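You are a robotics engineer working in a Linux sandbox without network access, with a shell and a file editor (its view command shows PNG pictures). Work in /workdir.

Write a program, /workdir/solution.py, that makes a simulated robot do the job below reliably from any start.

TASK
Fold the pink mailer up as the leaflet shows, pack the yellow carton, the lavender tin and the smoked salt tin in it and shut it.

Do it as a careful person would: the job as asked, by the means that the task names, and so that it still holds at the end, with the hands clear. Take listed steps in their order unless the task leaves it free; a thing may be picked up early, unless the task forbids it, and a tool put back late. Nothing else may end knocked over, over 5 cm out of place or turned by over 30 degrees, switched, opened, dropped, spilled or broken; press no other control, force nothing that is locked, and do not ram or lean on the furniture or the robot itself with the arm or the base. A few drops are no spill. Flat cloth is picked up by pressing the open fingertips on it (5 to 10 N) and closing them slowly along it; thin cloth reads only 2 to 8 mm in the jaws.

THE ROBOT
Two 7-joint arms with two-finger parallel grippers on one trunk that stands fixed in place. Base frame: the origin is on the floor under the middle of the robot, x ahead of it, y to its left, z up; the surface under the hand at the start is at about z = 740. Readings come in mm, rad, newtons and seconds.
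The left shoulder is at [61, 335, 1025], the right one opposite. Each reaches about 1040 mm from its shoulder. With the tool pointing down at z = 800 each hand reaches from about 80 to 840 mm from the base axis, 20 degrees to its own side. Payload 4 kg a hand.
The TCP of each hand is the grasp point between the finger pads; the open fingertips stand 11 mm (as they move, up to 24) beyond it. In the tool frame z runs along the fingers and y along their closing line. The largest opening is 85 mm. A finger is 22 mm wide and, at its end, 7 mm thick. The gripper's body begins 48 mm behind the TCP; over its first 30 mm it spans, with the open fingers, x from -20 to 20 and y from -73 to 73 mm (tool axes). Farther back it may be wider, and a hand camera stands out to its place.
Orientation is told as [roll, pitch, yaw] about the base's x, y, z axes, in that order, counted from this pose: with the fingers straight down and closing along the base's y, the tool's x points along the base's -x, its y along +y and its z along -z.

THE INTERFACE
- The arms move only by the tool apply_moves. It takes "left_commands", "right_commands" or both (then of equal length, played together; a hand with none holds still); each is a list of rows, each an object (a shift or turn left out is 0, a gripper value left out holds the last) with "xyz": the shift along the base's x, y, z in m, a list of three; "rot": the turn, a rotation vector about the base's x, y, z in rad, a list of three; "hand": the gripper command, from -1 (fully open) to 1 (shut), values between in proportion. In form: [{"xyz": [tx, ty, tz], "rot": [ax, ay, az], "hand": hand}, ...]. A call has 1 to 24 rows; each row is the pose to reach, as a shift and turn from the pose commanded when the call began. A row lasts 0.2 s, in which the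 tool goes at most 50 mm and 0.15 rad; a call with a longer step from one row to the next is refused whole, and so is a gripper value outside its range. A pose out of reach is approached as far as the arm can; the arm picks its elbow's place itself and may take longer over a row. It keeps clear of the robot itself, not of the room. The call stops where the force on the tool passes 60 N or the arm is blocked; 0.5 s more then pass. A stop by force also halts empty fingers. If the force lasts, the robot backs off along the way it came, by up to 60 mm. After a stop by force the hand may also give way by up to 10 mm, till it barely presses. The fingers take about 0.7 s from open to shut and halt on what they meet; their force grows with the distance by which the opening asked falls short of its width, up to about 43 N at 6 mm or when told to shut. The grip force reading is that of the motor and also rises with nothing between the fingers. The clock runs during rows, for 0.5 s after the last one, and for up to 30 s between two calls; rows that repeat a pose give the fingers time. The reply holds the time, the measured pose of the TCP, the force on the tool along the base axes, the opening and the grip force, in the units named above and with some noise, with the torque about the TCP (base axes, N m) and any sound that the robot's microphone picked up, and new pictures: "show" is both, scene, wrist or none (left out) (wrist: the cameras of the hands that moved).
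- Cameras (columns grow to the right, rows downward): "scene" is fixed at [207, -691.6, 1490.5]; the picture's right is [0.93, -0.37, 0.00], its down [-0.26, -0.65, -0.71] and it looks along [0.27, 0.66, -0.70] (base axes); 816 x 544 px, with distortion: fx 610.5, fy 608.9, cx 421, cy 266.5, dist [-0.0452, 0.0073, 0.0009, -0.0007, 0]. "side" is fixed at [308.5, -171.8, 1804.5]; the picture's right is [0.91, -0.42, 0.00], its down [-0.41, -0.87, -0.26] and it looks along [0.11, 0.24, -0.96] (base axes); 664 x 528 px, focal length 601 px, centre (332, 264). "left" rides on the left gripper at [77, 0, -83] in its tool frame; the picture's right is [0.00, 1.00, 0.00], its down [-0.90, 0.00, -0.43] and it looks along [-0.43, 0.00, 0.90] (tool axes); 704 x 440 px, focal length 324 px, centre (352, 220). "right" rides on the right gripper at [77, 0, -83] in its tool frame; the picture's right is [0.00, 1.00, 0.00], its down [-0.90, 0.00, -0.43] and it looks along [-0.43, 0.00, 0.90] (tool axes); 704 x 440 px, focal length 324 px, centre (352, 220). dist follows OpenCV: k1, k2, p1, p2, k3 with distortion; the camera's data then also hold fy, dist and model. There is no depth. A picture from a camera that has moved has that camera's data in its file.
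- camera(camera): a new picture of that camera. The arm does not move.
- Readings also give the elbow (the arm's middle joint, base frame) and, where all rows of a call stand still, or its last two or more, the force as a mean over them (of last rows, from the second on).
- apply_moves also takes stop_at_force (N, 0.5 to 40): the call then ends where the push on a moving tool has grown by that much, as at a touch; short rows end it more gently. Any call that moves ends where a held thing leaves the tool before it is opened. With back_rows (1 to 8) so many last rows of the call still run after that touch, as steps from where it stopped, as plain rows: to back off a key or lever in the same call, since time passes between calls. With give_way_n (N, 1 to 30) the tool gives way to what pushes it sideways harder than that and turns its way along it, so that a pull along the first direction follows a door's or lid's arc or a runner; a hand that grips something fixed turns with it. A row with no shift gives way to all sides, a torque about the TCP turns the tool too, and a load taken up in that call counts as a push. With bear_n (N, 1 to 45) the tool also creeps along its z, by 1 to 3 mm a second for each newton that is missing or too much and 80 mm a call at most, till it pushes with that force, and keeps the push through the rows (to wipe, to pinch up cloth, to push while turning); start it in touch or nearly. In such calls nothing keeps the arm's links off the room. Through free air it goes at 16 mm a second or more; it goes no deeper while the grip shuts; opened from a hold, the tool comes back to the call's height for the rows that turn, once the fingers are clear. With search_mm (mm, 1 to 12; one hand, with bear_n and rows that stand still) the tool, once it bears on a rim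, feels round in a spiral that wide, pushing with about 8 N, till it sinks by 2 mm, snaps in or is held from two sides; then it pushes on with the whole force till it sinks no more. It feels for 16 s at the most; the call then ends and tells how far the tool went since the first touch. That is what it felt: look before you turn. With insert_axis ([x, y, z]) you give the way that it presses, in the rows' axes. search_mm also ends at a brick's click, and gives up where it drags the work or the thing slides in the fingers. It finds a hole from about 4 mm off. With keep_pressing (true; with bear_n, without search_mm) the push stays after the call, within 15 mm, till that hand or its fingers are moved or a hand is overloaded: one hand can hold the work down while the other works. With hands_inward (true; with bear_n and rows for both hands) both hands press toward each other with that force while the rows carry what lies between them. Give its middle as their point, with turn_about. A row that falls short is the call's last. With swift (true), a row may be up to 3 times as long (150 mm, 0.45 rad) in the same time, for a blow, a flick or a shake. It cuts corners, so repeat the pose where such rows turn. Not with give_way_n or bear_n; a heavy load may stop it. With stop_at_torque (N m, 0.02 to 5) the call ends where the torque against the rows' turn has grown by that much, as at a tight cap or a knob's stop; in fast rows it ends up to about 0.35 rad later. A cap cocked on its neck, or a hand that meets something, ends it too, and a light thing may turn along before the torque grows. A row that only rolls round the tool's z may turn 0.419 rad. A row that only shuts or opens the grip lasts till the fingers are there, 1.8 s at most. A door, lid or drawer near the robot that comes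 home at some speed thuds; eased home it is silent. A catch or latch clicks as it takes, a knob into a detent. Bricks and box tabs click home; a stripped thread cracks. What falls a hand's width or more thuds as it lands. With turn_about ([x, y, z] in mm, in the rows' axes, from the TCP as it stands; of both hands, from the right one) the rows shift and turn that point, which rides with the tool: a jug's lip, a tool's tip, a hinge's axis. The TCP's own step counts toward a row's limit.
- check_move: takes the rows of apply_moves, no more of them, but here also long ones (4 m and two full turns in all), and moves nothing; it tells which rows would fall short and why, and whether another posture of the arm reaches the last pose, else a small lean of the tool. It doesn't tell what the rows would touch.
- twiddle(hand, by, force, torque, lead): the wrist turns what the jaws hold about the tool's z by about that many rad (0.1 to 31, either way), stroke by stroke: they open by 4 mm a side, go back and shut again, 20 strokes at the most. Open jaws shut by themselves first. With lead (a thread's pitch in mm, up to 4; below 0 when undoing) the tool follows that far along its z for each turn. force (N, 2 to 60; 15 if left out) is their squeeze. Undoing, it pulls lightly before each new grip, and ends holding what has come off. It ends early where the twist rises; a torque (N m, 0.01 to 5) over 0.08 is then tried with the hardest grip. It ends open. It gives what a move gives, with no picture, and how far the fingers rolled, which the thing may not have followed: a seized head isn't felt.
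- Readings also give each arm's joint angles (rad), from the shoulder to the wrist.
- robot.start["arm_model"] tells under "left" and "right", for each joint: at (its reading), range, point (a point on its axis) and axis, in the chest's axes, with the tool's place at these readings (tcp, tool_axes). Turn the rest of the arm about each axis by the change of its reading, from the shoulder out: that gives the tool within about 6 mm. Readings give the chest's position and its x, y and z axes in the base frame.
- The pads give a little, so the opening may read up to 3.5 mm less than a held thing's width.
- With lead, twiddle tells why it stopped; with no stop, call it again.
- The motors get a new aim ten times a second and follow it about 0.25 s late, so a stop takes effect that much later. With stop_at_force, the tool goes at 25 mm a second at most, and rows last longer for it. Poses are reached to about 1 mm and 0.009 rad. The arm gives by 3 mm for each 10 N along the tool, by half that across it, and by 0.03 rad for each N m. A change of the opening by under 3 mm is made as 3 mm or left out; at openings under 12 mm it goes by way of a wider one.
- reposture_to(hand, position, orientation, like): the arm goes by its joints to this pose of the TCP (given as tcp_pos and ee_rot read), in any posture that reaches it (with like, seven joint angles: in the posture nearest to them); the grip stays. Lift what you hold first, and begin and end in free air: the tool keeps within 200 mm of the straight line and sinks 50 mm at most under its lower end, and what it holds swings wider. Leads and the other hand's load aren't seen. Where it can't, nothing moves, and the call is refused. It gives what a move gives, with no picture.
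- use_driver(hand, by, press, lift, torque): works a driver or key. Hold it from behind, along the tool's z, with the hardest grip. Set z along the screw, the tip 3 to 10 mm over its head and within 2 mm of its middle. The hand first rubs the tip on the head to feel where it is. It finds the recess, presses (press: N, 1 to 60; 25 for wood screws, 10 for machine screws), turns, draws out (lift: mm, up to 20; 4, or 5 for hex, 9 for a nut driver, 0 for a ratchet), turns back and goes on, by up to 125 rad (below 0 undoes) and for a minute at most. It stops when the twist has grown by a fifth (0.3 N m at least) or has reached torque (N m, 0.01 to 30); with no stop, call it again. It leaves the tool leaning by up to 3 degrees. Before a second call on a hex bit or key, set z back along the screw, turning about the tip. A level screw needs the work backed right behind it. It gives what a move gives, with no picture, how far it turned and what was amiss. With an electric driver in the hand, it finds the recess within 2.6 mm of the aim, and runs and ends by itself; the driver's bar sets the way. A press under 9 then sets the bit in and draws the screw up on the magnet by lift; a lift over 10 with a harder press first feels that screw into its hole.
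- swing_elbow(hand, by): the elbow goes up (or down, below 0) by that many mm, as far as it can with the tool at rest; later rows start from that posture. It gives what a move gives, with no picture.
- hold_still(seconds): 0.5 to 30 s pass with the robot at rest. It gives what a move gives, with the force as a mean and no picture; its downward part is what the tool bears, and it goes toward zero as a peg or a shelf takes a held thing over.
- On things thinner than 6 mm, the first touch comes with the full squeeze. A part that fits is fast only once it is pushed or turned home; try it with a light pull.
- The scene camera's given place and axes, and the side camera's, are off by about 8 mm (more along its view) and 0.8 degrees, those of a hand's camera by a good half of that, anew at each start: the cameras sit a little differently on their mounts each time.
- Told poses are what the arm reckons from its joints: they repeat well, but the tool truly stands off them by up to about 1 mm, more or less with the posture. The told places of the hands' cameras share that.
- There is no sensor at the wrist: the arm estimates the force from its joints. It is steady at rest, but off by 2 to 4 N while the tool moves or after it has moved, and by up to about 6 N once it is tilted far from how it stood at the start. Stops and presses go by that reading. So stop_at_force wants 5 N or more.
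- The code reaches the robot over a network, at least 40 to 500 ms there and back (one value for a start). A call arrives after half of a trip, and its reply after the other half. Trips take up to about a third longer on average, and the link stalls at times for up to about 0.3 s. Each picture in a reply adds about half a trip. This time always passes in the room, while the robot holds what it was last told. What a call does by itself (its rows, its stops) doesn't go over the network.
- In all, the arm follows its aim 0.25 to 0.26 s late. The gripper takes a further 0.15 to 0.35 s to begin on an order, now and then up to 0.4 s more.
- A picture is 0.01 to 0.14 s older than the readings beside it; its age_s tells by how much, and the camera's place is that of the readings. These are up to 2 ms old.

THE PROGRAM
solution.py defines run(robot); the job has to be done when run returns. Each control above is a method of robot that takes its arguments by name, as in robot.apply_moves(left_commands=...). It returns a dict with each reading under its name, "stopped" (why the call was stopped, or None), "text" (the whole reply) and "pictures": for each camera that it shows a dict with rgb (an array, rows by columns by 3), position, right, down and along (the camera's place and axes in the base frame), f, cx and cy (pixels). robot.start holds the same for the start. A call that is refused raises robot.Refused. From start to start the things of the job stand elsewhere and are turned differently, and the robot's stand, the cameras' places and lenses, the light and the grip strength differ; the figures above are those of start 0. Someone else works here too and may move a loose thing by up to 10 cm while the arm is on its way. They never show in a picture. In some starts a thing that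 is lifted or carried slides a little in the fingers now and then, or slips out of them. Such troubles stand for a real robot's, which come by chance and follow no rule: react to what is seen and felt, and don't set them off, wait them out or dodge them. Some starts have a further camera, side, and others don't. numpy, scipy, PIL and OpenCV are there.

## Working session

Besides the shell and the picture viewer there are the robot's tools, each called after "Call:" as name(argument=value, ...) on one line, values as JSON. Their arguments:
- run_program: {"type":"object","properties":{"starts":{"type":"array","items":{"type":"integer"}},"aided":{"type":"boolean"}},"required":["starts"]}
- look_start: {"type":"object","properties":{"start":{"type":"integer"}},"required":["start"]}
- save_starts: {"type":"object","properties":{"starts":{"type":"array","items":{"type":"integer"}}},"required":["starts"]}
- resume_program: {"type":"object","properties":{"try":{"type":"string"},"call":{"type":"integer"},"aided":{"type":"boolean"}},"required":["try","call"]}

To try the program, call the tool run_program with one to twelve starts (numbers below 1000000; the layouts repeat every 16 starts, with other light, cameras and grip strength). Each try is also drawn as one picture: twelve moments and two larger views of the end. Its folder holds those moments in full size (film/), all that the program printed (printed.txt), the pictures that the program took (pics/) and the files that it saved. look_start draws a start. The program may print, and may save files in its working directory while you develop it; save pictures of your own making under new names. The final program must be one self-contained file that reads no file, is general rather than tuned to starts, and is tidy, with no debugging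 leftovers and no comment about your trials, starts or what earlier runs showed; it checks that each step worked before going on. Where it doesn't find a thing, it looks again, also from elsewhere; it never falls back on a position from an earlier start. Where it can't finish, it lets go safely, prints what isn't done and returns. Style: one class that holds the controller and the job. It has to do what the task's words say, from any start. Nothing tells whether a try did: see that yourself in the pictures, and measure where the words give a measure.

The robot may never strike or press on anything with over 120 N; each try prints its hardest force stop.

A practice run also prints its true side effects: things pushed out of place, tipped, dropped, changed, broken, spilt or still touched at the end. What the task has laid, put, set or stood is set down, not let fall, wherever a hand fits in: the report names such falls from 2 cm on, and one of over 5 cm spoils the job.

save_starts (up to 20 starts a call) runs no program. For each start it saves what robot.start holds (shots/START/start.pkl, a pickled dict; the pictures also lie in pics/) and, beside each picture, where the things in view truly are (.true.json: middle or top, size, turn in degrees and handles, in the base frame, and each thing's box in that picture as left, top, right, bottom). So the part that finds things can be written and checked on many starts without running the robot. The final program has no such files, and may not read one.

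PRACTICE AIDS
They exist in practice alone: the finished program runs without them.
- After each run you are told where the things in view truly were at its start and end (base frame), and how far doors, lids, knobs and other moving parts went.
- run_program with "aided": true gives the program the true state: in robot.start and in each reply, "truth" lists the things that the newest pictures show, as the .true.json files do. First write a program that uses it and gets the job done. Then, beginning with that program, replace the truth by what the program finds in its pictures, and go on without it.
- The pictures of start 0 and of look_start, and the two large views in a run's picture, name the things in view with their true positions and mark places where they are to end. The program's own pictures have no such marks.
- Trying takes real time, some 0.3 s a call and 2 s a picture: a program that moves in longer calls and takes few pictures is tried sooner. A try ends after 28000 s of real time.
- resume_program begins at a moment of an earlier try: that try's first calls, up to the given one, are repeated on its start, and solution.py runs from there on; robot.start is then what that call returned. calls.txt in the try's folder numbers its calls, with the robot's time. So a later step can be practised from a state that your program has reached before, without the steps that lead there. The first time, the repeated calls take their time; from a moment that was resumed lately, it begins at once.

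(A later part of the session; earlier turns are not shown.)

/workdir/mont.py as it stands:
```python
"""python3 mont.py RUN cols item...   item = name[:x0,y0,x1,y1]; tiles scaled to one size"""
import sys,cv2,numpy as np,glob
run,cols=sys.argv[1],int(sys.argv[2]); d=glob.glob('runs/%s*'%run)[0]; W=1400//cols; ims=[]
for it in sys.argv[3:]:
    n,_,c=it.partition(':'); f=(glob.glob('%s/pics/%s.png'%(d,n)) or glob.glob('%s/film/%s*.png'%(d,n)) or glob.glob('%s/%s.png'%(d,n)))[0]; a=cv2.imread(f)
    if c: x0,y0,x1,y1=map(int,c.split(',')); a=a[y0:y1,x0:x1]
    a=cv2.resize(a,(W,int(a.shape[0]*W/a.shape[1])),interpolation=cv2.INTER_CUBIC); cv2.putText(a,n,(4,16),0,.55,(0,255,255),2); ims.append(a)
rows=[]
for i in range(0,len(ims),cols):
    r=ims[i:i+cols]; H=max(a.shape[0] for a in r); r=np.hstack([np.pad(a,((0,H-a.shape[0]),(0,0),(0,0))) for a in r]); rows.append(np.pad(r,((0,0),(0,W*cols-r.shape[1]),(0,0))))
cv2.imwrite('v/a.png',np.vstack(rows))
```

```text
truly, at the end (base frame, mm): pink mailer middle [422.0, 233.0, 741.0], turned -90.0 degrees; yellow carton middle [399.0, 234.0, 754.0], turned -91.0 degrees; pink mailer inside top [426.0, 233.0, 743.0], turned -90.0 degrees; lavender tin middle [447.0, 278.0, 755.0], turned -100.0 degrees; smoked salt tin middle [447.0, 215.0, 755.0], turned -98.0 degrees; pink mailer left wall top middle [422.0, 318.0, 802.0], turned to 93.6 degrees (shut 90.0, open 0.0); pink mailer right wall top middle [422.0, 147.0, 803.0], turned to 90.0 degrees (shut 90.0, open 0.0); pink mailer left outer wall middle [422.0, 321.0, 772.0], turned to 89.6 degrees (shut 90.0, open 0.0); pink mailer right outer wall middle [422.0, 144.0, 772.0], turned to 89.5 degrees (shut 90.0, open 0.0); pink mailer right lid wing middle [423.0, 155.0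, 778.0], turned to 89.0 degrees (shut 90.0, open 0.0); pink mailer left lid wing middle [423.0, 307.0, 778.0], turned to 95.8 degrees (shut 90.0, open 0.0); pink mailer left front ear middle [392.0, 318.0, 771.0], turned to 89.5 degrees (shut 90.0, open 0.0); pink mailer left inner wall middle [422.0, 314.0, 772.0], turned to 85.7 degrees (shut 90.0, open 0.0); pink mailer right front ear middle [391.0, 147.0, 771.0], turned to 89.5 degrees (shut 90.0, open 0.0); pink mailer right inner wall middle [422.0, 151.0, 773.0], turned to 89.3 degrees (shut 90.0, open 0.0); pink mailer left back ear middle [452.0, 318.0, 770.0], turned to 89.5 degrees (shut 90.0, open 0.0)
truly, parts that move: pink mailer left back ear turns from 90 (shut) to 0 (open) degrees: 0 at the start, -78.8 to 158.8 on the way, 89.5 at the end; pink mailer back wall turns from 90 (shut) to 0 (open) degrees: -0 at the start, -0.1 to 163.6 on the way, 91.2 at the end; pink mailer left lid wing turns from 90 (shut) to 0 (open) degrees: 0 at the start, 0 to 164.1 on the way, 95.8 at the end; pink mailer lid turns from 90 (shut) to 0 (open) degrees: -0 at the start, -1.8 to 91.3 on the way, 91.3 at the end; pink mailer left outer wall turns from 90 (shut) to 0 (open) degrees: -0 at the start, -0 to 90.4 on the way, 89.6 at the end; pink mailer left wall top turns from 90 (shut) to 0 (open) degrees: 0 at the start, -0.6 to 99.2 on the way, 93.6 at the end; pink mailer tuck flap turns from 90 (shut) to 0 (open) degrees: -0 at the start, -0 to 125.5 on the way, 88.3 at the end; pink mailer left inner wall turns from 90 (shut) to 0 (open) degrees: 0 at the start, 0 to 108.9 on the way, 85.7 at the end
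The mailer is folded, packed and shut.

start 174: the program ran to its end; ended at 567 s after 269 calls; force stops 0; side effects: none; picture: runs/079_start174/film.png
truly, at the start (base frame, mm): pink mailer middle [465.0, 305.0, 741.0], turned -155.0 degrees; yellow carton middle [426.0, -188.0, 755.0], turned -18.0 degrees; pink mailer inside top [466.0, 302.0, 743.0], turned -155.0 degrees; lavender tin middle [476.0, -36.0, 756.0], turned -18.0 degrees; smoked salt tin middle [451.0, -112.0, 756.0], turned -18.0 degrees; orange prep tray middle [450.0, -114.0, 745.0], turned -18.0 degrees; pink mailer left outer wall middle [572.0, 356.0, 741.0], turned to -0.0 degrees (shut 90.0, open 0.0); pink mailer left front ear middle [527.0, 427.0, 741.0], turned to -0.0 degrees (shut 90.0, open 0.0); pink mailer left wall top middle [603.0, 371.0, 741.0], turned to 0.0 degrees (shut 90.0, open 0.0); pink mailer front wall middle [429.0, 381.0, 741.0], turned to 0.0 degrees (shut 90.0, open 0.0); pink mailer left back ear middle [598.0, 277.0, 741.0], turned to 0.0 degrees (shut 90.0, open 0.0); pink mailer left inner wall middle [633.0, 385.0, 741.0], turned to 0.0 degrees (shut 90.0, open 0.0); pink mailer back wall middle [501.0, 229.0, 741.0], turned to -0.0 degrees (shut 90.0, open 0.0); pink mailer left lid wing middle [626.0, 196.0, 741.0], turned to 0.0 degrees (shut 90.0, open 0.0); pink mailer right outer wall middle [357.0, 254.0, 741.0], turned to -0.0 degrees (shut 90.0, open 0.0); pink mailer right front ear middle [331.0, 334.0, 741.0], turned to -0.0 degrees (shut 90.0, open 0.0)
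truly, at the end (base frame, mm): pink mailer middle [426.0, 229.0, 741.0], turned -90.0 degrees; yellow carton middle [402.0, 228.0, 754.0], turned 90.0 degrees; pink mailer inside top [430.0, 229.0, 743.0], turned -90.0 degrees; lavender tin middle [450.0, 274.0, 755.0], turned -21.0 degrees; smoked salt tin middle [450.0, 208.0, 755.0], turned -19.0 degrees; pink mailer left wall top middle [425.0, 314.0, 802.0], turned to 93.5 degrees (shut 90.0, open 0.0); pink mailer right wall top middle [426.0, 144.0, 803.0], turned to 90.2 degrees (shut 90.0, open 0.0); pink mailer left outer wall middle [425.0, 318.0, 772.0], turned to 89.6 degrees (shut 90.0, open 0.0); pink mailer right outer wall middle [426.0, 141.0, 772.0], turned to 89.5 degrees (shut 90.0, open 0.0); pink mailer left lid wing middle [426.0, 306.0, 778.0], turned to 89.0 degrees (shut 90.0, open 0.0); pink mailer right lid wing middle [427.0, 152.0, 778.0], turned to 89.0 degrees (shut 90.0, open 0.0); pink mailer left front ear middle [395.0, 314.0, 771.0], turned to 89.5 degrees (shut 90.0, open 0.0); pink mailer right front ear middle [395.0, 144.0, 771.0], turned to 89.5 degrees (shut 90.0, open 0.0); pink mailer left inner wall middle [425.0, 310.0, 772.0], turned to 85.8 degrees (shut 90.0, open 0.0); pink mailer right inner wall middle [426.0, 148.0, 773.0], turned to 89.2 degrees (shut 90.0, open 0.0); pink mailer left back ear middle [455.0, 314.0, 770.0], turned to 89.5 degrees (shut 90.0, open 0.0)
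truly, parts that move: pink mailer left outer wall turns from 90 (shut) to 0 (open) degrees: -0 at the start, -0 to 90.4 on the way, 89.6 at the end; pink mailer left front ear turns from 90 (shut) to 0 (open) degrees: -0 at the start, -68.3 to 159.2 on the way, 89.5 at the end; pink mailer left wall top turns from 90 (shut) to 0 (open) degrees: 0 at the start, -0.6 to 99.1 on the way, 93.5 at the end; pink mailer front wall turns from 90 (shut) to 0 (open) degrees: 0 at the start, 0 to 159.7 on the way, 89.2 at the end; pink mailer left back ear turns from 90 (shut) to 0 (open) degrees: 0 at the start, -78.8 to 157.3 on the way, 89.5 at the end; pink mailer left inner wall turns from 90 (shut) to 0 (open) degrees: 0 at the start, 0 to 109.2 on the way, 85.8 at the end; pink mailer back wall turns from 90 (shut) to 0 (open) degrees: -0 at the start, -0.1 to 163.9 on the way, 91.2 at the end; pink mailer left lid wing turns from 90 (shut) to 0 (open) degrees: 0 at the start, 0 to 163.2 on the way, 89 at the end
The mailer is folded, packed and shut.

start 175: the program ran to its end; ended at 534 s after 269 calls; force stops 0; side effects: none; picture: runs/079_start175/film.png
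truly, at the start (base frame, mm): pink mailer middle [440.0, 183.0, 741.0], turned -78.0 degrees; yellow carton middle [488.0, -304.0, 755.0], turned 7.0 degrees; pink mailer inside top [444.0, 184.0, 743.0], turned -78.0 degrees; lavender tin middle [468.0, -146.0, 756.0], turned 7.0 degrees; smoked salt tin middle [478.0, -225.0, 756.0], turned 7.0 degrees; orange prep tray middle [478.0, -227.0, 745.0], turned 7.0 degrees; pink mailer back wall middle [523.0, 201.0, 741.0], turned to -0.0 degrees (shut 90.0, open 0.0); pink mailer right back ear middle [544.0, 94.0, 741.0], turned to 0.0 degrees (shut 90.0, open 0.0); pink mailer lid middle [604.0, 218.0, 741.0], turned to -0.0 degrees (shut 90.0, open 0.0); pink mailer right outer wall middle [465.0, 67.0, 741.0], turned to -0.0 degrees (shut 90.0, open 0.0); pink mailer right lid wing middle [625.0, 121.0, 741.0], turned to 0.0 degrees (shut 90.0, open 0.0); pink mailer right wall top middle [472.0, 34.0, 741.0], turned to 0.0 degrees (shut 90.0, open 0.0); pink mailer left back ear middle [499.0, 307.0, 741.0], turned to 0.0 degrees (shut 90.0, open 0.0); pink mailer front wall middle [358.0, 166.0, 741.0], turned to 0.0 degrees (shut 90.0, open 0.0); pink mailer right inner wall middle [479.0, 1.0, 741.0], turned to 0.0 degrees (shut 90.0, open 0.0); pink mailer left lid wing middle [583.0, 315.0, 741.0], turned to 0.0 degrees (shut 90.0, open 0.0)
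truly, at the end (base frame, mm): pink mailer middle [423.0, 231.0, 741.0], turned -91.0 degrees; yellow carton middle [399.0, 232.0, 754.0], turned 89.0 degrees; pink mailer inside top [427.0, 231.0, 743.0], turned -91.0 degrees; lavender tin middle [443.0, 276.0, 755.0], turned 8.0 degrees; smoked salt tin middle [445.0, 213.0, 755.0], turned 6.0 degrees; pink mailer right wall top middle [422.0, 146.0, 803.0], turned to 90.2 degrees (shut 90.0, open 0.0); pink mailer left wall top middle [424.0, 316.0, 802.0], turned to 93.1 degrees (shut 90.0, open 0.0); pink mailer right outer wall middle [422.0, 143.0, 772.0], turned to 89.5 degrees (shut 90.0, open 0.0); pink mailer right lid wing middle [424.0, 154.0, 778.0], turned to 89.0 degrees (shut 90.0, open 0.0); pink mailer left outer wall middle [424.0, 320.0, 772.0], turned to 89.6 degrees (shut 90.0, open 0.0); pink mailer left lid wing middle [425.0, 308.0, 778.0], turned to 89.0 degrees (shut 90.0, open 0.0); pink mailer right inner wall middle [422.0, 150.0, 773.0], turned to 89.1 degrees (shut 90.0, open 0.0); pink mailer left front ear middle [393.0, 316.0, 771.0], turned to 89.5 degrees (shut 90.0, open 0.0); pink mailer left inner wall middle [424.0, 312.0, 772.0], turned to 86.3 degrees (shut 90.0, open 0.0); pink mailer right back ear middle [452.0, 146.0, 770.0], turned to 89.5 degrees (shut 90.0, open 0.0); pink mailer left back ear middle [454.0, 316.0, 770.0], turned to 89.5 degrees (shut 90.0, open 0.0)
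truly, parts that move: pink mailer back wall turns from 90 (shut) to 0 (open) degrees: -0 at the start, -0.1 to 163.7 on the way, 91 at the end; pink mailer right back ear turns from 90 (shut) to 0 (open) degrees: 0 at the start, -78.8 to 172 on the way, 89.5 at the end; pink mailer lid turns from 90 (shut) to 0 (open) degrees: -0 at the start, -2.1 to 91.5 on the way, 91.5 at the end; pink mailer right outer wall turns from 90 (shut) to 0 (open) degrees: -0 at the start, -0 to 90.5 on the way, 89.5 at the end; pink mailer right lid wing turns from 90 (shut) to 0 (open) degrees: 0 at the start, 0 to 163.5 on the way, 89 at the end; pink mailer right wall top turns from 90 (shut) to 0 (open) degrees: 0 at the start, -0.7 to 98.8 on the way, 90.2 at the end; pink mailer left back ear turns from 90 (shut) to 0 (open) degrees: 0 at the start, -78.8 to 157.1 on the way, 89.5 at the end; pink mailer front wall turns from 90 (shut) to 0 (open) degrees: 0 at the start, 0 to 158.5 on the way, 89.4 at the end
The mailer is folded, packed and shut.

start 176: the program ran to its end; ended at 610 s after 270 calls; force stops 0; side effects: none; picture: runs/079_start176/film.png
truly, at the start (base frame, mm): pink mailer middle [374.0, 140.0, 741.0], turned -60.0 degrees; yellow carton middle [477.0, -216.0, 755.0], turned 172.0 degrees; pink mailer inside top [377.0, 142.0, 743.0], turned -60.0 degrees; lavender tin middle [456.0, -375.0, 756.0], turned 172.0 degrees; smoked salt tin middle [467.0, -296.0, 756.0], turned 172.0 degrees; pink mailer right lid wing middle [569.0, 136.0, 741.0], turned to 0.0 degrees (shut 90.0, open 0.0); pink mailer lid middle [519.0, 222.0, 741.0], turned to -0.0 degrees (shut 90.0, open 0.0); pink mailer back wall middle [447.0,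 181.0, 741.0], turned to -0.0 degrees (shut 90.0, open 0.0); pink mailer right back ear middle [500.0, 86.0, 741.0], turned to 0.0 degrees (shut 90.0, open 0.0); pink mailer tuck flap middle [588.0, 261.0, 741.0], turned to -0.0 degrees (shut 90.0, open 0.0); pink mailer left lid wing middle [471.0, 309.0, 741.0], turned to 0.0 degrees (shut 90.0, open 0.0); pink mailer right outer wall middle [432.0, 36.0, 741.0], turned to -0.0 degrees (shut 90.0, open 0.0); pink mailer left back ear middle [392.0, 275.0, 741.0], turned to 0.0 degrees (shut 90.0, open 0.0); pink mailer right wall top middle [449.0, 7.0, 741.0], turned to 0.0 degrees (shut 90.0, open 0.0); orange prep tray middle [467.0, -294.0, 745.0], turned 172.0 degrees; pink mailer right inner wall middle [465.0, -22.0, 741.0], turned to 0.0 degrees (shut 90.0, open 0.0)
truly, at the end (base frame, mm): pink mailer middle [424.0, 233.0, 741.0], turned -90.0 degrees; yellow carton middle [399.0, 234.0, 754.0], turned -91.0 degrees; pink mailer inside top [428.0, 233.0, 743.0], turned -90.0 degrees; lavender tin middle [445.0, 280.0, 755.0], turned 160.0 degrees; smoked salt tin middle [446.0, 214.0, 755.0], turned 171.0 degrees; pink mailer right wall top middle [424.0, 147.0, 802.0], turned to 91.0 degrees (shut 90.0, open 0.0); pink mailer left wall top middle [424.0, 318.0, 802.0], turned to 93.0 degrees (shut 90.0, open 0.0); pink mailer right outer wall middle [424.0, 144.0, 772.0], turned to 89.5 degrees (shut 90.0, open 0.0); pink mailer right lid wing middle [425.0, 156.0, 778.0], turned to 91.1 degrees (shut 90.0, open 0.0); pink mailer left outer wall middle [424.0, 321.0, 772.0], turned to 89.6 degrees (shut 90.0, open 0.0); pink mailer right front ear middle [393.0, 147.0, 771.0], turned to 89.5 degrees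 (shut 90.0, open 0.0); pink mailer right inner wall middle [424.0, 151.0, 772.0], turned to 88.3 degrees (shut 90.0, open 0.0); pink mailer left lid wing middle [425.0, 307.0, 778.0], turned to 95.3 degrees (shut 90.0, open 0.0); pink mailer left front ear middle [393.0, 318.0, 771.0], turned to 89.5 degrees (shut 90.0, open 0.0); pink mailer left inner wall middle [424.0, 314.0, 772.0], turned to 86.4 degrees (shut 90.0, open 0.0); pink mailer right back ear middle [453.0, 147.0, 770.0], turned to 89.5 degrees (shut 90.0, open 0.0)
truly, parts that move: pink mailer right lid wing turns from 90 (shut) to 0 (open) degrees: 0 at the start, -0.4 to 164.6 on the way, 91.1 at the end; pink mailer lid turns from 90 (shut) to 0 (open) degrees: -0 at the start, -2.4 to 91.5 on the way, 91.4 at the end; pink mailer back wall turns from 90 (shut) to 0 (open) degrees: -0 at the start, -0.1 to 163.6 on the way, 91.1 at the end; pink mailer right back ear turns from 90 (shut) to 0 (open) degrees: 0 at the start, -78.8 to 168.4 on the way, 89.5 at the end; pink mailer tuck flap turns from 90 (shut) to 0 (open) degrees: -0 at the start, -0 to 125.2 on the way, 88.1 at the end; pink mailer left lid wing turns from 90 (shut) to 0 (open) degrees: 0 at the start, 0 to 164.5 on the way, 95.3 at the end; pink mailer right outer wall turns from 90 (shut) to 0 (open) degrees: -0 at the start, -0 to 90.4 on the way, 89.5 at the end; pink mailer left back ear turns from 90 (shut) to 0 (open) degrees: 0 at the start, -78.8 to 158.1 on the way, 89.5 at the end
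The mailer is folded, packed and shut.

start 177: the program ran to its end; ended at 560 s after 269 calls; force stops 0; side effects: none; picture: runs/079_start177/film.png
truly, at the start (base frame, mm): pink mailer middle [446.0, 102.0, 741.0], turned -86.0 degrees; yellow carton middle [746.0, -187.0, 755.0], turned 111.0 degrees; pink mailer inside top [450.0, 102.0, 743.0], turned -86.0 degrees; lavender tin middle [596.0, -244.0, 756.0], turned 111.0 degrees; smoked salt tin middle [671.0, -215.0, 756.0], turned 111.0 degrees; pink mailer left back ear middle [521.0, 216.0, 741.0], turned to 0.0 degrees (shut 90.0, open 0.0); pink mailer left outer wall middle [437.0, 220.0, 741.0], turned to -0.0 degrees (shut 90.0, open 0.0); pink mailer left wall top middle [435.0, 254.0, 741.0], turned to 0.0 degrees (shut 90.0, open 0.0); pink mailer left inner wall middle [432.0, 287.0, 741.0], turned to 0.0 degrees (shut 90.0, open 0.0); pink mailer left lid wing middle [606.0, 214.0, 741.0], turned to 0.0 degrees (shut 90.0, open 0.0); pink mailer back wall middle [531.0, 108.0, 741.0], turned to -0.0 degrees (shut 90.0, open 0.0); pink mailer left front ear middle [355.0, 204.0, 741.0], turned to -0.0 degrees (shut 90.0, open 0.0); pink mailer lid middle [613.0, 114.0, 741.0], turned to -0.0 degrees (shut 90.0, open 0.0); pink mailer front wall middle [362.0, 95.0, 741.0], turned to 0.0 degrees (shut 90.0, open 0.0); pink mailer tuck flap middle [692.0, 120.0, 741.0], turned to -0.0 degrees (shut 90.0, open 0.0); pink mailer right back ear middle [537.0, 0.0, 741.0], turned to 0.0 degrees (shut 90.0, open 0.0)
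truly, at the end (base frame, mm): pink mailer middle [424.0, 229.0, 741.0], turned -89.0 degrees; yellow carton middle [400.0, 229.0, 754.0], turned -90.0 degrees; pink mailer inside top [428.0, 229.0, 743.0], turned -89.0 degrees; lavender tin middle [445.0, 274.0, 755.0], turned 114.0 degrees; smoked salt tin middle [447.0, 210.0, 755.0], turned 111.0 degrees; pink mailer right wall top middle [425.0, 144.0, 803.0], turned to 89.3 degrees (shut 90.0, open 0.0); pink mailer left wall top middle [423.0, 314.0, 802.0], turned to 92.8 degrees (shut 90.0, open 0.0); pink mailer right outer wall middle [425.0, 141.0, 772.0], turned to 89.5 degrees (shut 90.0, open 0.0); pink mailer left outer wall middle [423.0, 318.0, 772.0], turned to 89.6 degrees (shut 90.0, open 0.0); pink mailer right lid wing middle [425.0, 152.0, 778.0], turned to 89.0 degrees (shut 90.0, open 0.0); pink mailer left lid wing middle [424.0, 307.0, 778.0], turned to 89.0 degrees (shut 90.0, open 0.0); pink mailer right front ear middle [394.0, 144.0, 771.0], turned to 89.5 degrees (shut 90.0, open 0.0); pink mailer right inner wall middle [424.0, 148.0, 773.0], turned to 90.0 degrees (shut 90.0, open 0.0); pink mailer left front ear middle [392.0, 314.0, 771.0], turned to 89.5 degrees (shut 90.0, open 0.0); pink mailer left inner wall middle [423.0, 311.0, 772.0], turned to 86.5 degrees (shut 90.0, open 0.0); pink mailer left back ear middle [453.0, 315.0, 770.0], turned to 89.5 degrees (shut 90.0, open 0.0)
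truly, parts that move: pink mailer left back ear turns from 90 (shut) to 0 (open) degrees: 0 at the start, -78.8 to 157.4 on the way, 89.5 at the end; pink mailer left outer wall turns from 90 (shut) to 0 (open) degrees: -0 at the start, -0 to 90.4 on the way, 89.6 at the end; pink mailer left wall top turns from 90 (shut) to 0 (open) degrees: 0 at the start, -0.7 to 99.2 on the way, 92.8 at the end; pink mailer left inner wall turns from 90 (shut) to 0 (open) degrees: 0 at the start, 0 to 109.9 on the way, 86.5 at the end; pink mailer left lid wing turns from 90 (shut) to 0 (open) degrees: 0 at the start, 0 to 164.1 on the way, 89 at the end; pink mailer back wall turns from 90 (shut) to 0 (open) degrees: -0 at the start, -0.1 to 163.7 on the way, 91.2 at the end; pink mailer left front ear turns from 90 (shut) to 0 (open) degrees: -0 at the start, -70.8 to 162.1 on the way, 89.5 at the end; pink mailer lid turns from 90 (shut) to 0 (open) degrees: -0 at the start, -2 to 91.3 on the way, 91.3 at the end
The mailer is folded, packed and shut.

start 178: the program ran to its end; ended at 520 s after 267 calls; force stops 0; side effects: none; picture: runs/079_start178/film.png
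truly, at the start (base frame, mm): pink mailer middle [370.0, 316.0, 741.0], turned -135.0 degrees; yellow carton middle [416.0, -217.0, 755.0], turned 20.0 degrees; pink mailer inside top [373.0, 314.0, 743.0], turned -135.0 degrees; lavender tin middle [362.0, -66.0, 756.0], turned 20.0 degrees; smoked salt tin middle [389.0, -142.0, 756.0], turned 20.0 degrees; pink mailer back wall middle [430.0, 257.0, 741.0], turned to -0.0 degrees (shut 90.0, open 0.0); orange prep tray middle [390.0, -143.0, 745.0], turned 20.0 degrees; pink mailer left back ear middle [506.0, 335.0, 741.0], turned to 0.0 degrees (shut 90.0, open 0.0); pink mailer lid middle [489.0, 198.0, 741.0], turned to -0.0 degrees (shut 90.0, open 0.0); pink mailer left lid wing middle [559.0, 268.0, 741.0], turned to 0.0 degrees (shut 90.0, open 0.0); pink mailer left outer wall middle [455.0, 401.0, 741.0], turned to -0.0 degrees (shut 90.0, open 0.0); mailer leaflet middle [717.0, 320.0, 873.0], turned -80.0 degrees; pink mailer left wall top middle [479.0, 425.0, 741.0], turned to 0.0 degrees (shut 90.0, open 0.0); pink mailer right back ear middle [352.0, 181.0, 741.0], turned to 0.0 degrees (shut 90.0, open 0.0); pink mailer tuck flap middle [545.0, 142.0, 741.0], turned to -0.0 degrees (shut 90.0, open 0.0); pink mailer right lid wing middle [419.0, 128.0, 741.0], turned to 0.0 degrees (shut 90.0, open 0.0)
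truly, at the end (base frame, mm): pink mailer middle [425.0, 230.0, 741.0], turned -91.0 degrees; yellow carton middle [400.0, 231.0, 754.0], turned 89.0 degrees; pink mailer inside top [429.0, 230.0, 743.0], turned -91.0 degrees; lavender tin middle [449.0, 275.0, 755.0], turned 19.0 degrees; smoked salt tin middle [448.0, 211.0, 755.0], turned 19.0 degrees; pink mailer right wall top middle [424.0, 145.0, 803.0], turned to 89.3 degrees (shut 90.0, open 0.0); pink mailer left wall top middle [426.0, 316.0, 802.0], turned to 92.8 degrees (shut 90.0, open 0.0); pink mailer right outer wall middle [424.0, 142.0, 772.0], turned to 89.5 degrees (shut 90.0, open 0.0); pink mailer left outer wall middle [426.0, 319.0, 772.0], turned to 89.6 degrees (shut 90.0, open 0.0); pink mailer right lid wing middle [425.0, 153.0, 778.0], turned to 89.0 degrees (shut 90.0, open 0.0); pink mailer left lid wing middle [427.0, 307.0, 778.0], turned to 91.0 degrees (shut 90.0, open 0.0); pink mailer left front ear middle [396.0, 316.0, 771.0], turned to 89.5 degrees (shut 90.0, open 0.0); pink mailer right front ear middle [393.0, 146.0, 771.0], turned to 89.5 degrees (shut 90.0, open 0.0); pink mailer right inner wall middle [424.0, 149.0, 773.0], turned to 90.0 degrees (shut 90.0, open 0.0); pink mailer left inner wall middle [426.0, 312.0, 772.0], turned to 86.5 degrees (shut 90.0, open 0.0); pink mailer right back ear middle [453.0, 145.0, 770.0], turned to 89.5 degrees (shut 90.0, open 0.0)
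truly, parts that move: pink mailer back wall turns from 90 (shut) to 0 (open) degrees: -0 at the start, -0.1 to 163.7 on the way, 91.1 at the end; pink mailer left back ear turns from 90 (shut) to 0 (open) degrees: 0 at the start, -78.8 to 157.2 on the way, 89.5 at the end; pink mailer lid turns from 90 (shut) to 0 (open) degrees: -0 at the start, -2.2 to 91.4 on the way, 91.4 at the end; pink mailer left lid wing turns from 90 (shut) to 0 (open) degrees: 0 at the start, 0 to 164.5 on the way, 91 at the end; pink mailer left outer wall turns from 90 (shut) to 0 (open) degrees: -0 at the start, -0 to 90.4 on the way, 89.6 at the end; pink mailer left wall top turns from 90 (shut) to 0 (open) degrees: 0 at the start, -0.7 to 98.7 on the way, 92.8 at the end; pink mailer right back ear turns from 90 (shut) to 0 (open) degrees: 0 at the start, -78.8 to 169.2 on the way, 89.5 at the end; pink mailer tuck flap turns from 90 (shut) to 0 (open) degrees: -0 at the start, -0 to 124.6 on the way, 88.2 at the end
The mailer is folded, packed and shut.

start 179: the program ran to its end; ended at 538 s after 265 calls; force stops 0; side effects: none; picture: runs/079_start179/film.png
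truly, at the start (base frame, mm): pink mailer middle [416.0, 162.0, 741.0], turned -83.0 degrees; yellow carton middle [493.0, -188.0, 755.0], turned 102.0 degrees; pink mailer inside top [420.0, 163.0, 743.0], turned -83.0 degrees; lavender tin middle [337.0, -221.0, 756.0], turned 102.0 degrees; smoked salt tin middle [415.0, -205.0, 756.0], turned 102.0 degrees; pink mailer back wall middle [500.0, 173.0, 741.0], turned to -0.0 degrees (shut 90.0, open 0.0); pink mailer lid middle [583.0, 183.0, 741.0], turned to -0.0 degrees (shut 90.0, open 0.0); pink mailer left back ear middle [485.0, 281.0, 741.0], turned to 0.0 degrees (shut 90.0, open 0.0); pink mailer left lid wing middle [570.0, 282.0, 741.0], turned to 0.0 degrees (shut 90.0, open 0.0); pink mailer right back ear middle [512.0, 65.0, 741.0], turned to 0.0 degrees (shut 90.0, open 0.0); pink mailer right lid wing middle [595.0, 85.0, 741.0], turned to 0.0 degrees (shut 90.0, open 0.0); pink mailer left outer wall middle [401.0, 280.0, 741.0], turned to -0.0 degrees (shut 90.0, open 0.0); pink mailer tuck flap middle [661.0, 193.0, 741.0], turned to -0.0 degrees (shut 90.0, open 0.0); pink mailer right outer wall middle [431.0, 44.0, 741.0], turned to -0.0 degrees (shut 90.0, open 0.0); pink mailer left wall top middle [397.0, 314.0, 741.0], turned to 0.0 degrees (shut 90.0, open 0.0); pink mailer front wall middle [333.0, 152.0, 741.0], turned to 0.0 degrees (shut 90.0, open 0.0)
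truly, at the end (base frame, mm): pink mailer middle [424.0, 232.0, 741.0], turned -91.0 degrees; yellow carton middle [400.0, 234.0, 754.0], turned 89.0 degrees; pink mailer inside top [428.0, 232.0, 743.0], turned -91.0 degrees; lavender tin middle [449.0, 278.0, 755.0], turned 151.0 degrees; smoked salt tin middle [447.0, 214.0, 755.0], turned 111.0 degrees; pink mailer right wall top middle [423.0, 147.0, 803.0], turned to 90.0 degrees (shut 90.0, open 0.0); pink mailer left wall top middle [425.0, 317.0, 802.0], turned to 92.6 degrees (shut 90.0, open 0.0); pink mailer right outer wall middle [423.0, 143.0, 772.0], turned to 89.5 degrees (shut 90.0, open 0.0); pink mailer right lid wing middle [424.0, 154.0, 778.0], turned to 89.0 degrees (shut 90.0, open 0.0); pink mailer left outer wall middle [425.0, 320.0, 772.0], turned to 89.6 degrees (shut 90.0, open 0.0); pink mailer left lid wing middle [426.0, 309.0, 778.0], turned to 89.0 degrees (shut 90.0, open 0.0); pink mailer right front ear middle [392.0, 147.0, 771.0], turned to 89.5 degrees (shut 90.0, open 0.0); pink mailer right inner wall middle [423.0, 150.0, 773.0], turned to 89.3 degrees (shut 90.0, open 0.0); pink mailer left front ear middle [394.0, 317.0, 771.0], turned to 89.5 degrees (shut 90.0, open 0.0); pink mailer left inner wall middle [425.0, 313.0, 772.0], turned to 86.7 degrees (shut 90.0, open 0.0); pink mailer right back ear middle [452.0, 146.0, 770.0], turned to 89.5 degrees (shut 90.0, open 0.0)
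truly, parts that move: pink mailer back wall turns from 90 (shut) to 0 (open) degrees: -0 at the start, -0.1 to 163.7 on the way, 91.2 at the end; pink mailer lid turns from 90 (shut) to 0 (open) degrees: -0 at the start, -2 to 91.3 on the way, 91.3 at the end; pink mailer left back ear turns from 90 (shut) to 0 (open) degrees: 0 at the start, -78.8 to 160 on the way, 89.8 at the end; pink mailer left lid wing turns from 90 (shut) to 0 (open) degrees: 0 at the start, 0 to 164.7 on the way, 89 at the end; pink mailer right back ear turns from 90 (shut) to 0 (open) degrees: 0 at the start, -78.8 to 172 on the way, 89.5 at the end; pink mailer right lid wing turns from 90 (shut) to 0 (open) degrees: 0 at the start, -0.3 to 165 on the way, 89 at the end; pink mailer left outer wall turns from 90 (shut) to 0 (open) degrees: -0 at the start, -0 to 90.4 on the way, 89.6 at the end; pink mailer tuck flap turns from 90 (shut) to 0 (open) degrees: -0 at the start, -0 to 124.9 on the way, 88.3 at the end
The mailer is folded, packed and shut.
```

```bash
cd /workdir
for s in 172 173 176; do echo "== $s"; ls runs/079_start$s/pics | grep png | tail -16 | tr '\n' ' '; echo; tail -62 runs/079_start$s/calls.txt | awk '{if(p) printf "%s:%s%.1f ", $1, substr($4,1,1), $2-p; p=$2}'; echo; done
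```

```text
== 172
241_right.png 247_left.png 254_left.png 256_right.png 257_right.png 260_left.png 267_left.png 268_right.png 276_left.png 277_right.png 282_right.png 288_left.png 289_right.png 294_right.png 306_left.png 307_right.png 
206:a1.0 207:a1.6 208:a2.0 209:a1.2 210:a3.3 211:c0.2 212:a2.4 213:a1.5 214:a1.2 215:a1.5 216:a2.1 217:a3.4 218:c0.2 219:c0.3 220:c0.3 221:a3.8 222:a2.1 223:c0.1 224:a3.2 225:a4.4 226:a3.3 227:a1.6 228:a4.0 229:c0.2 230:c0.3 231:a6.2 232:a0.9 233:a1.4 234:a3.5 235:a2.9 236:a1.8 237:a5.3 238:c0.2 239:c0.2 240:a6.1 241:a1.2 242:a1.3 243:c0.2 244:a2.5 245:a4.5 246:a3.3 247:a3.8 248:a3.7 249:c0.1 250:c0.3 251:a6.1 252:a1.1 253:a1.3 254:c0.1 255:a2.3 256:a2.7 257:a2.4 258:a1.7 259:a2.2 260:a1.9 261:a1.9 262:a2.2 263:a3.8 264:a3.9 265:c0.1 266:c0.3 
== 173
239_right.png 246_left.png 253_left.png 254_right.png 255_right.png 258_left.png 265_left.png 266_right.png 275_left.png 276_right.png 281_right.png 287_left.png 288_right.png 293_right.png 304_left.png 305_right.png 
206:a0.9 207:a1.5 208:a2.0 209:a1.2 210:a2.8 211:c0.1 212:a2.1 213:a1.4 214:a1.3 215:a1.4 216:a1.7 217:a3.2 218:c0.1 219:c0.2 220:c0.2 221:a3.5 222:a2.0 223:c0.2 224:a2.4 225:a9.0 226:a3.2 227:a1.7 228:a3.2 229:c0.1 230:c0.2 231:a6.1 232:a0.9 233:a1.5 234:a3.4 235:a2.8 236:a2.6 237:a5.9 238:c0.1 239:c0.2 240:a6.1 241:a1.1 242:a1.7 243:c0.1 244:a2.5 245:a4.6 246:a3.8 247:a3.8 248:a3.8 249:c0.2 250:c0.1 251:a6.1 252:a1.0 253:a1.8 254:c0.1 255:a2.3 256:a2.6 257:a2.4 258:a1.6 259:a1.6 260:a1.8 261:a1.9 262:a1.4 263:a3.8 264:a3.0 265:c0.1 266:c0.2 
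== 176
249_right.png 255_left.png 263_left.png 264_right.png 265_right.png 268_left.png 275_left.png 276_right.png 285_left.png 286_right.png 290_right.png 297_left.png 298_right.png 302_right.png 314_left.png 315_right.png 
210:a1.4 211:a1.7 212:a1.7 213:a1.5 214:a3.4 215:c0.4 216:a2.7 217:a1.7 218:a1.5 219:a1.7 220:a2.6 221:a3.5 222:c0.4 223:c0.6 224:c0.6 225:a4.1 226:a2.3 227:c0.4 228:a2.7 229:a9.2 230:a3.5 231:a2.1 232:a3.5 233:c0.4 234:c0.6 235:a6.7 236:a1.3 237:a1.7 238:a3.6 239:a3.1 240:a2.1 241:a6.0 242:c0.4 243:c0.6 244:a6.5 245:a1.3 246:a1.5 247:c0.3 248:a2.7 249:a5.8 250:a3.4 251:a4.1 252:a3.8 253:c0.4 254:c0.6 255:a6.5 256:a1.3 257:a1.5 258:c0.4 259:a2.7 260:a2.9 261:a2.7 262:a1.9 263:a1.8 264:a2.1 265:a2.1 266:a2.5 267:a4.0 268:a4.6 269:c0.4 270:c0.6 
```

```bash
cd /workdir && python3 - <<'E'
import glob,re
for d in sorted(glob.glob('runs/06[06]_*')+glob.glob('runs/07[789]_*')):
    L=[l.split() for l in open(d+'/calls.txt')]
    t=[float(l[1]) for l in L]; k=[l[3][0] for l in L]
    if len(t)<250: continue
    n=len(t)
    i=n-42  # left wing swing
    j=n-22
    print(d[5:], ''.join(k[i-3:i+3]), '%.1f'%(t[i]-t[i-1]), '| right', ''.join(k[j-3:j+3]), '%.1f'%(t[j]-t[j-1]))
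E
```

```text
060_start112 acaaaa 4.3 | right acaaaa 4.5
060_start113 acaaaa 4.1 | right acaaaa 4.7
060_start114 acaaaa 4.5 | right acaaaa 4.7
060_start115 acaaaa 4.0 | right acaaaa 4.6
060_start116 acaaaa 4.5 | right acaaaa 4.6
060_start117 acaaaa 4.7 | right acaaaa 4.7
060_start118 acaaaa 4.2 | right acaaaa 4.2
060_start119 acaaaa 4.4 | right acaaaa 4.7
060_start120 acaaaa 4.9 | right acaaaa 4.3
060_start121 acaaaa 4.6 | right acaaaa 4.8
060_start126 acaaaa 5.1 | right acaaaa 4.2
060_start127 acaaaa 9.2 | right acaaaa 4.6
066_start122 acaaaa 4.6 | right acaaaa 9.0
066_start123 acaaaa 9.1 | right acaaaa 4.7
066_start124 acaaaa 4.8 | right acaaaa 4.6
066_start125 acaaaa 4.3 | right acaaaa 4.8
066_start128 acaaaa 4.6 | right acaaaa 4.7
066_start129 acaaaa 4.6 | right acaaaa 4.7
066_start130 acaaaa 4.8 | right acaaaa 4.8
066_start131 aaccca 0.1 | right acacac 0.1
066_start134 acaaaa 4.8 | right acaaaa 4.9
066_start135 acaaaa 4.3 | right acaaaa 4.5
066_start137 acaaaa 4.3 | right acaaaa 4.3
066_start142 acaaaa 4.6 | right acaaaa 4.9
077_start144 acaaaa 4.2 | right acaaaa 4.4
077_start145 acaaaa 4.8 | right acaaaa 4.9
077_start146 acaaaa 4.7 | right acaaaa 5.1
077_start147 acaaaa 4.4 | right acaaaa 4.6
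077_start148 caaaaa 3.2 | right caaaaa 2.0
077_start149 aaccca 0.6 | right acacac 0.4
077_start150 acaaaa 4.6 | right acaaaa 4.9
077_start151 acaaaa 4.8 | right acaaaa 4.5
077_start152 acaaaa 4.3 | right acaaaa 4.3
077_start153 acaaaa 4.4 | right acaaaa 4.6
077_start154 acaaaa 4.5 | right acaaaa 4.6
077_start155 acaaaa 4.2 | right acaaaa 5.2
078_start156 acaaaa 4.7 | right acaaaa 4.4
078_start157 acaaaa 4.5 | right acaaaa 5.0
078_start158 acaaaa 4.2 | right acaaaa 4.2
078_start159 acaaaa 4.6 | right acaaaa 4.8
078_start160 acaaaa 4.7 | right acaaaa 4.3
078_start161 acaaaa 4.4 | right acaaaa 5.4
078_start162 acaaaa 4.8 | right acaaaa 4.7
078_start163 acaaaa 4.9 | right acaaaa 4.5
078_start164 acaaaa 4.5 | right acaaaa 4.8
078_start165 acaaaa 4.4 | right acaaaa 4.2
078_start166 acaaaa 4.5 | right acaaaa 5.2
078_start167 acaaaa 4.2 | right acaaaa 4.4
079_start168 acaaaa 4.3 | right acaaaa 4.7
079_start169 acaaaa 4.3 | right acaaaa 4.0
079_start170 acaaaa 4.1 | right acaaaa 4.3
079_start171 acaaaa 4.7 | right acaaaa 4.6
079_start172 acaaaa 4.4 | right acaaaa 4.5
079_start173 acaaaa 9.0 | right acaaaa 4.6
079_start174 acaaaa 4.3 | right acaaaa 4.9
079_start175 acaaaa 4.4 | right acaaaa 4.4
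079_start176 acaaaa 9.2 | right acaaaa 5.8
079_start177 acaaaa 4.7 | right acaaaa 4.0
079_start178 caaaaa 1.2 | right acaaaa 4.7
079_start179 acaaaa 4.5 | right acaaaa 4.5
```

```bash
cd /workdir; python3 mont.py 079_start173 3 275_left 287_left 288_right 293_right 304_left 305_right
```

```text
(no output)
```

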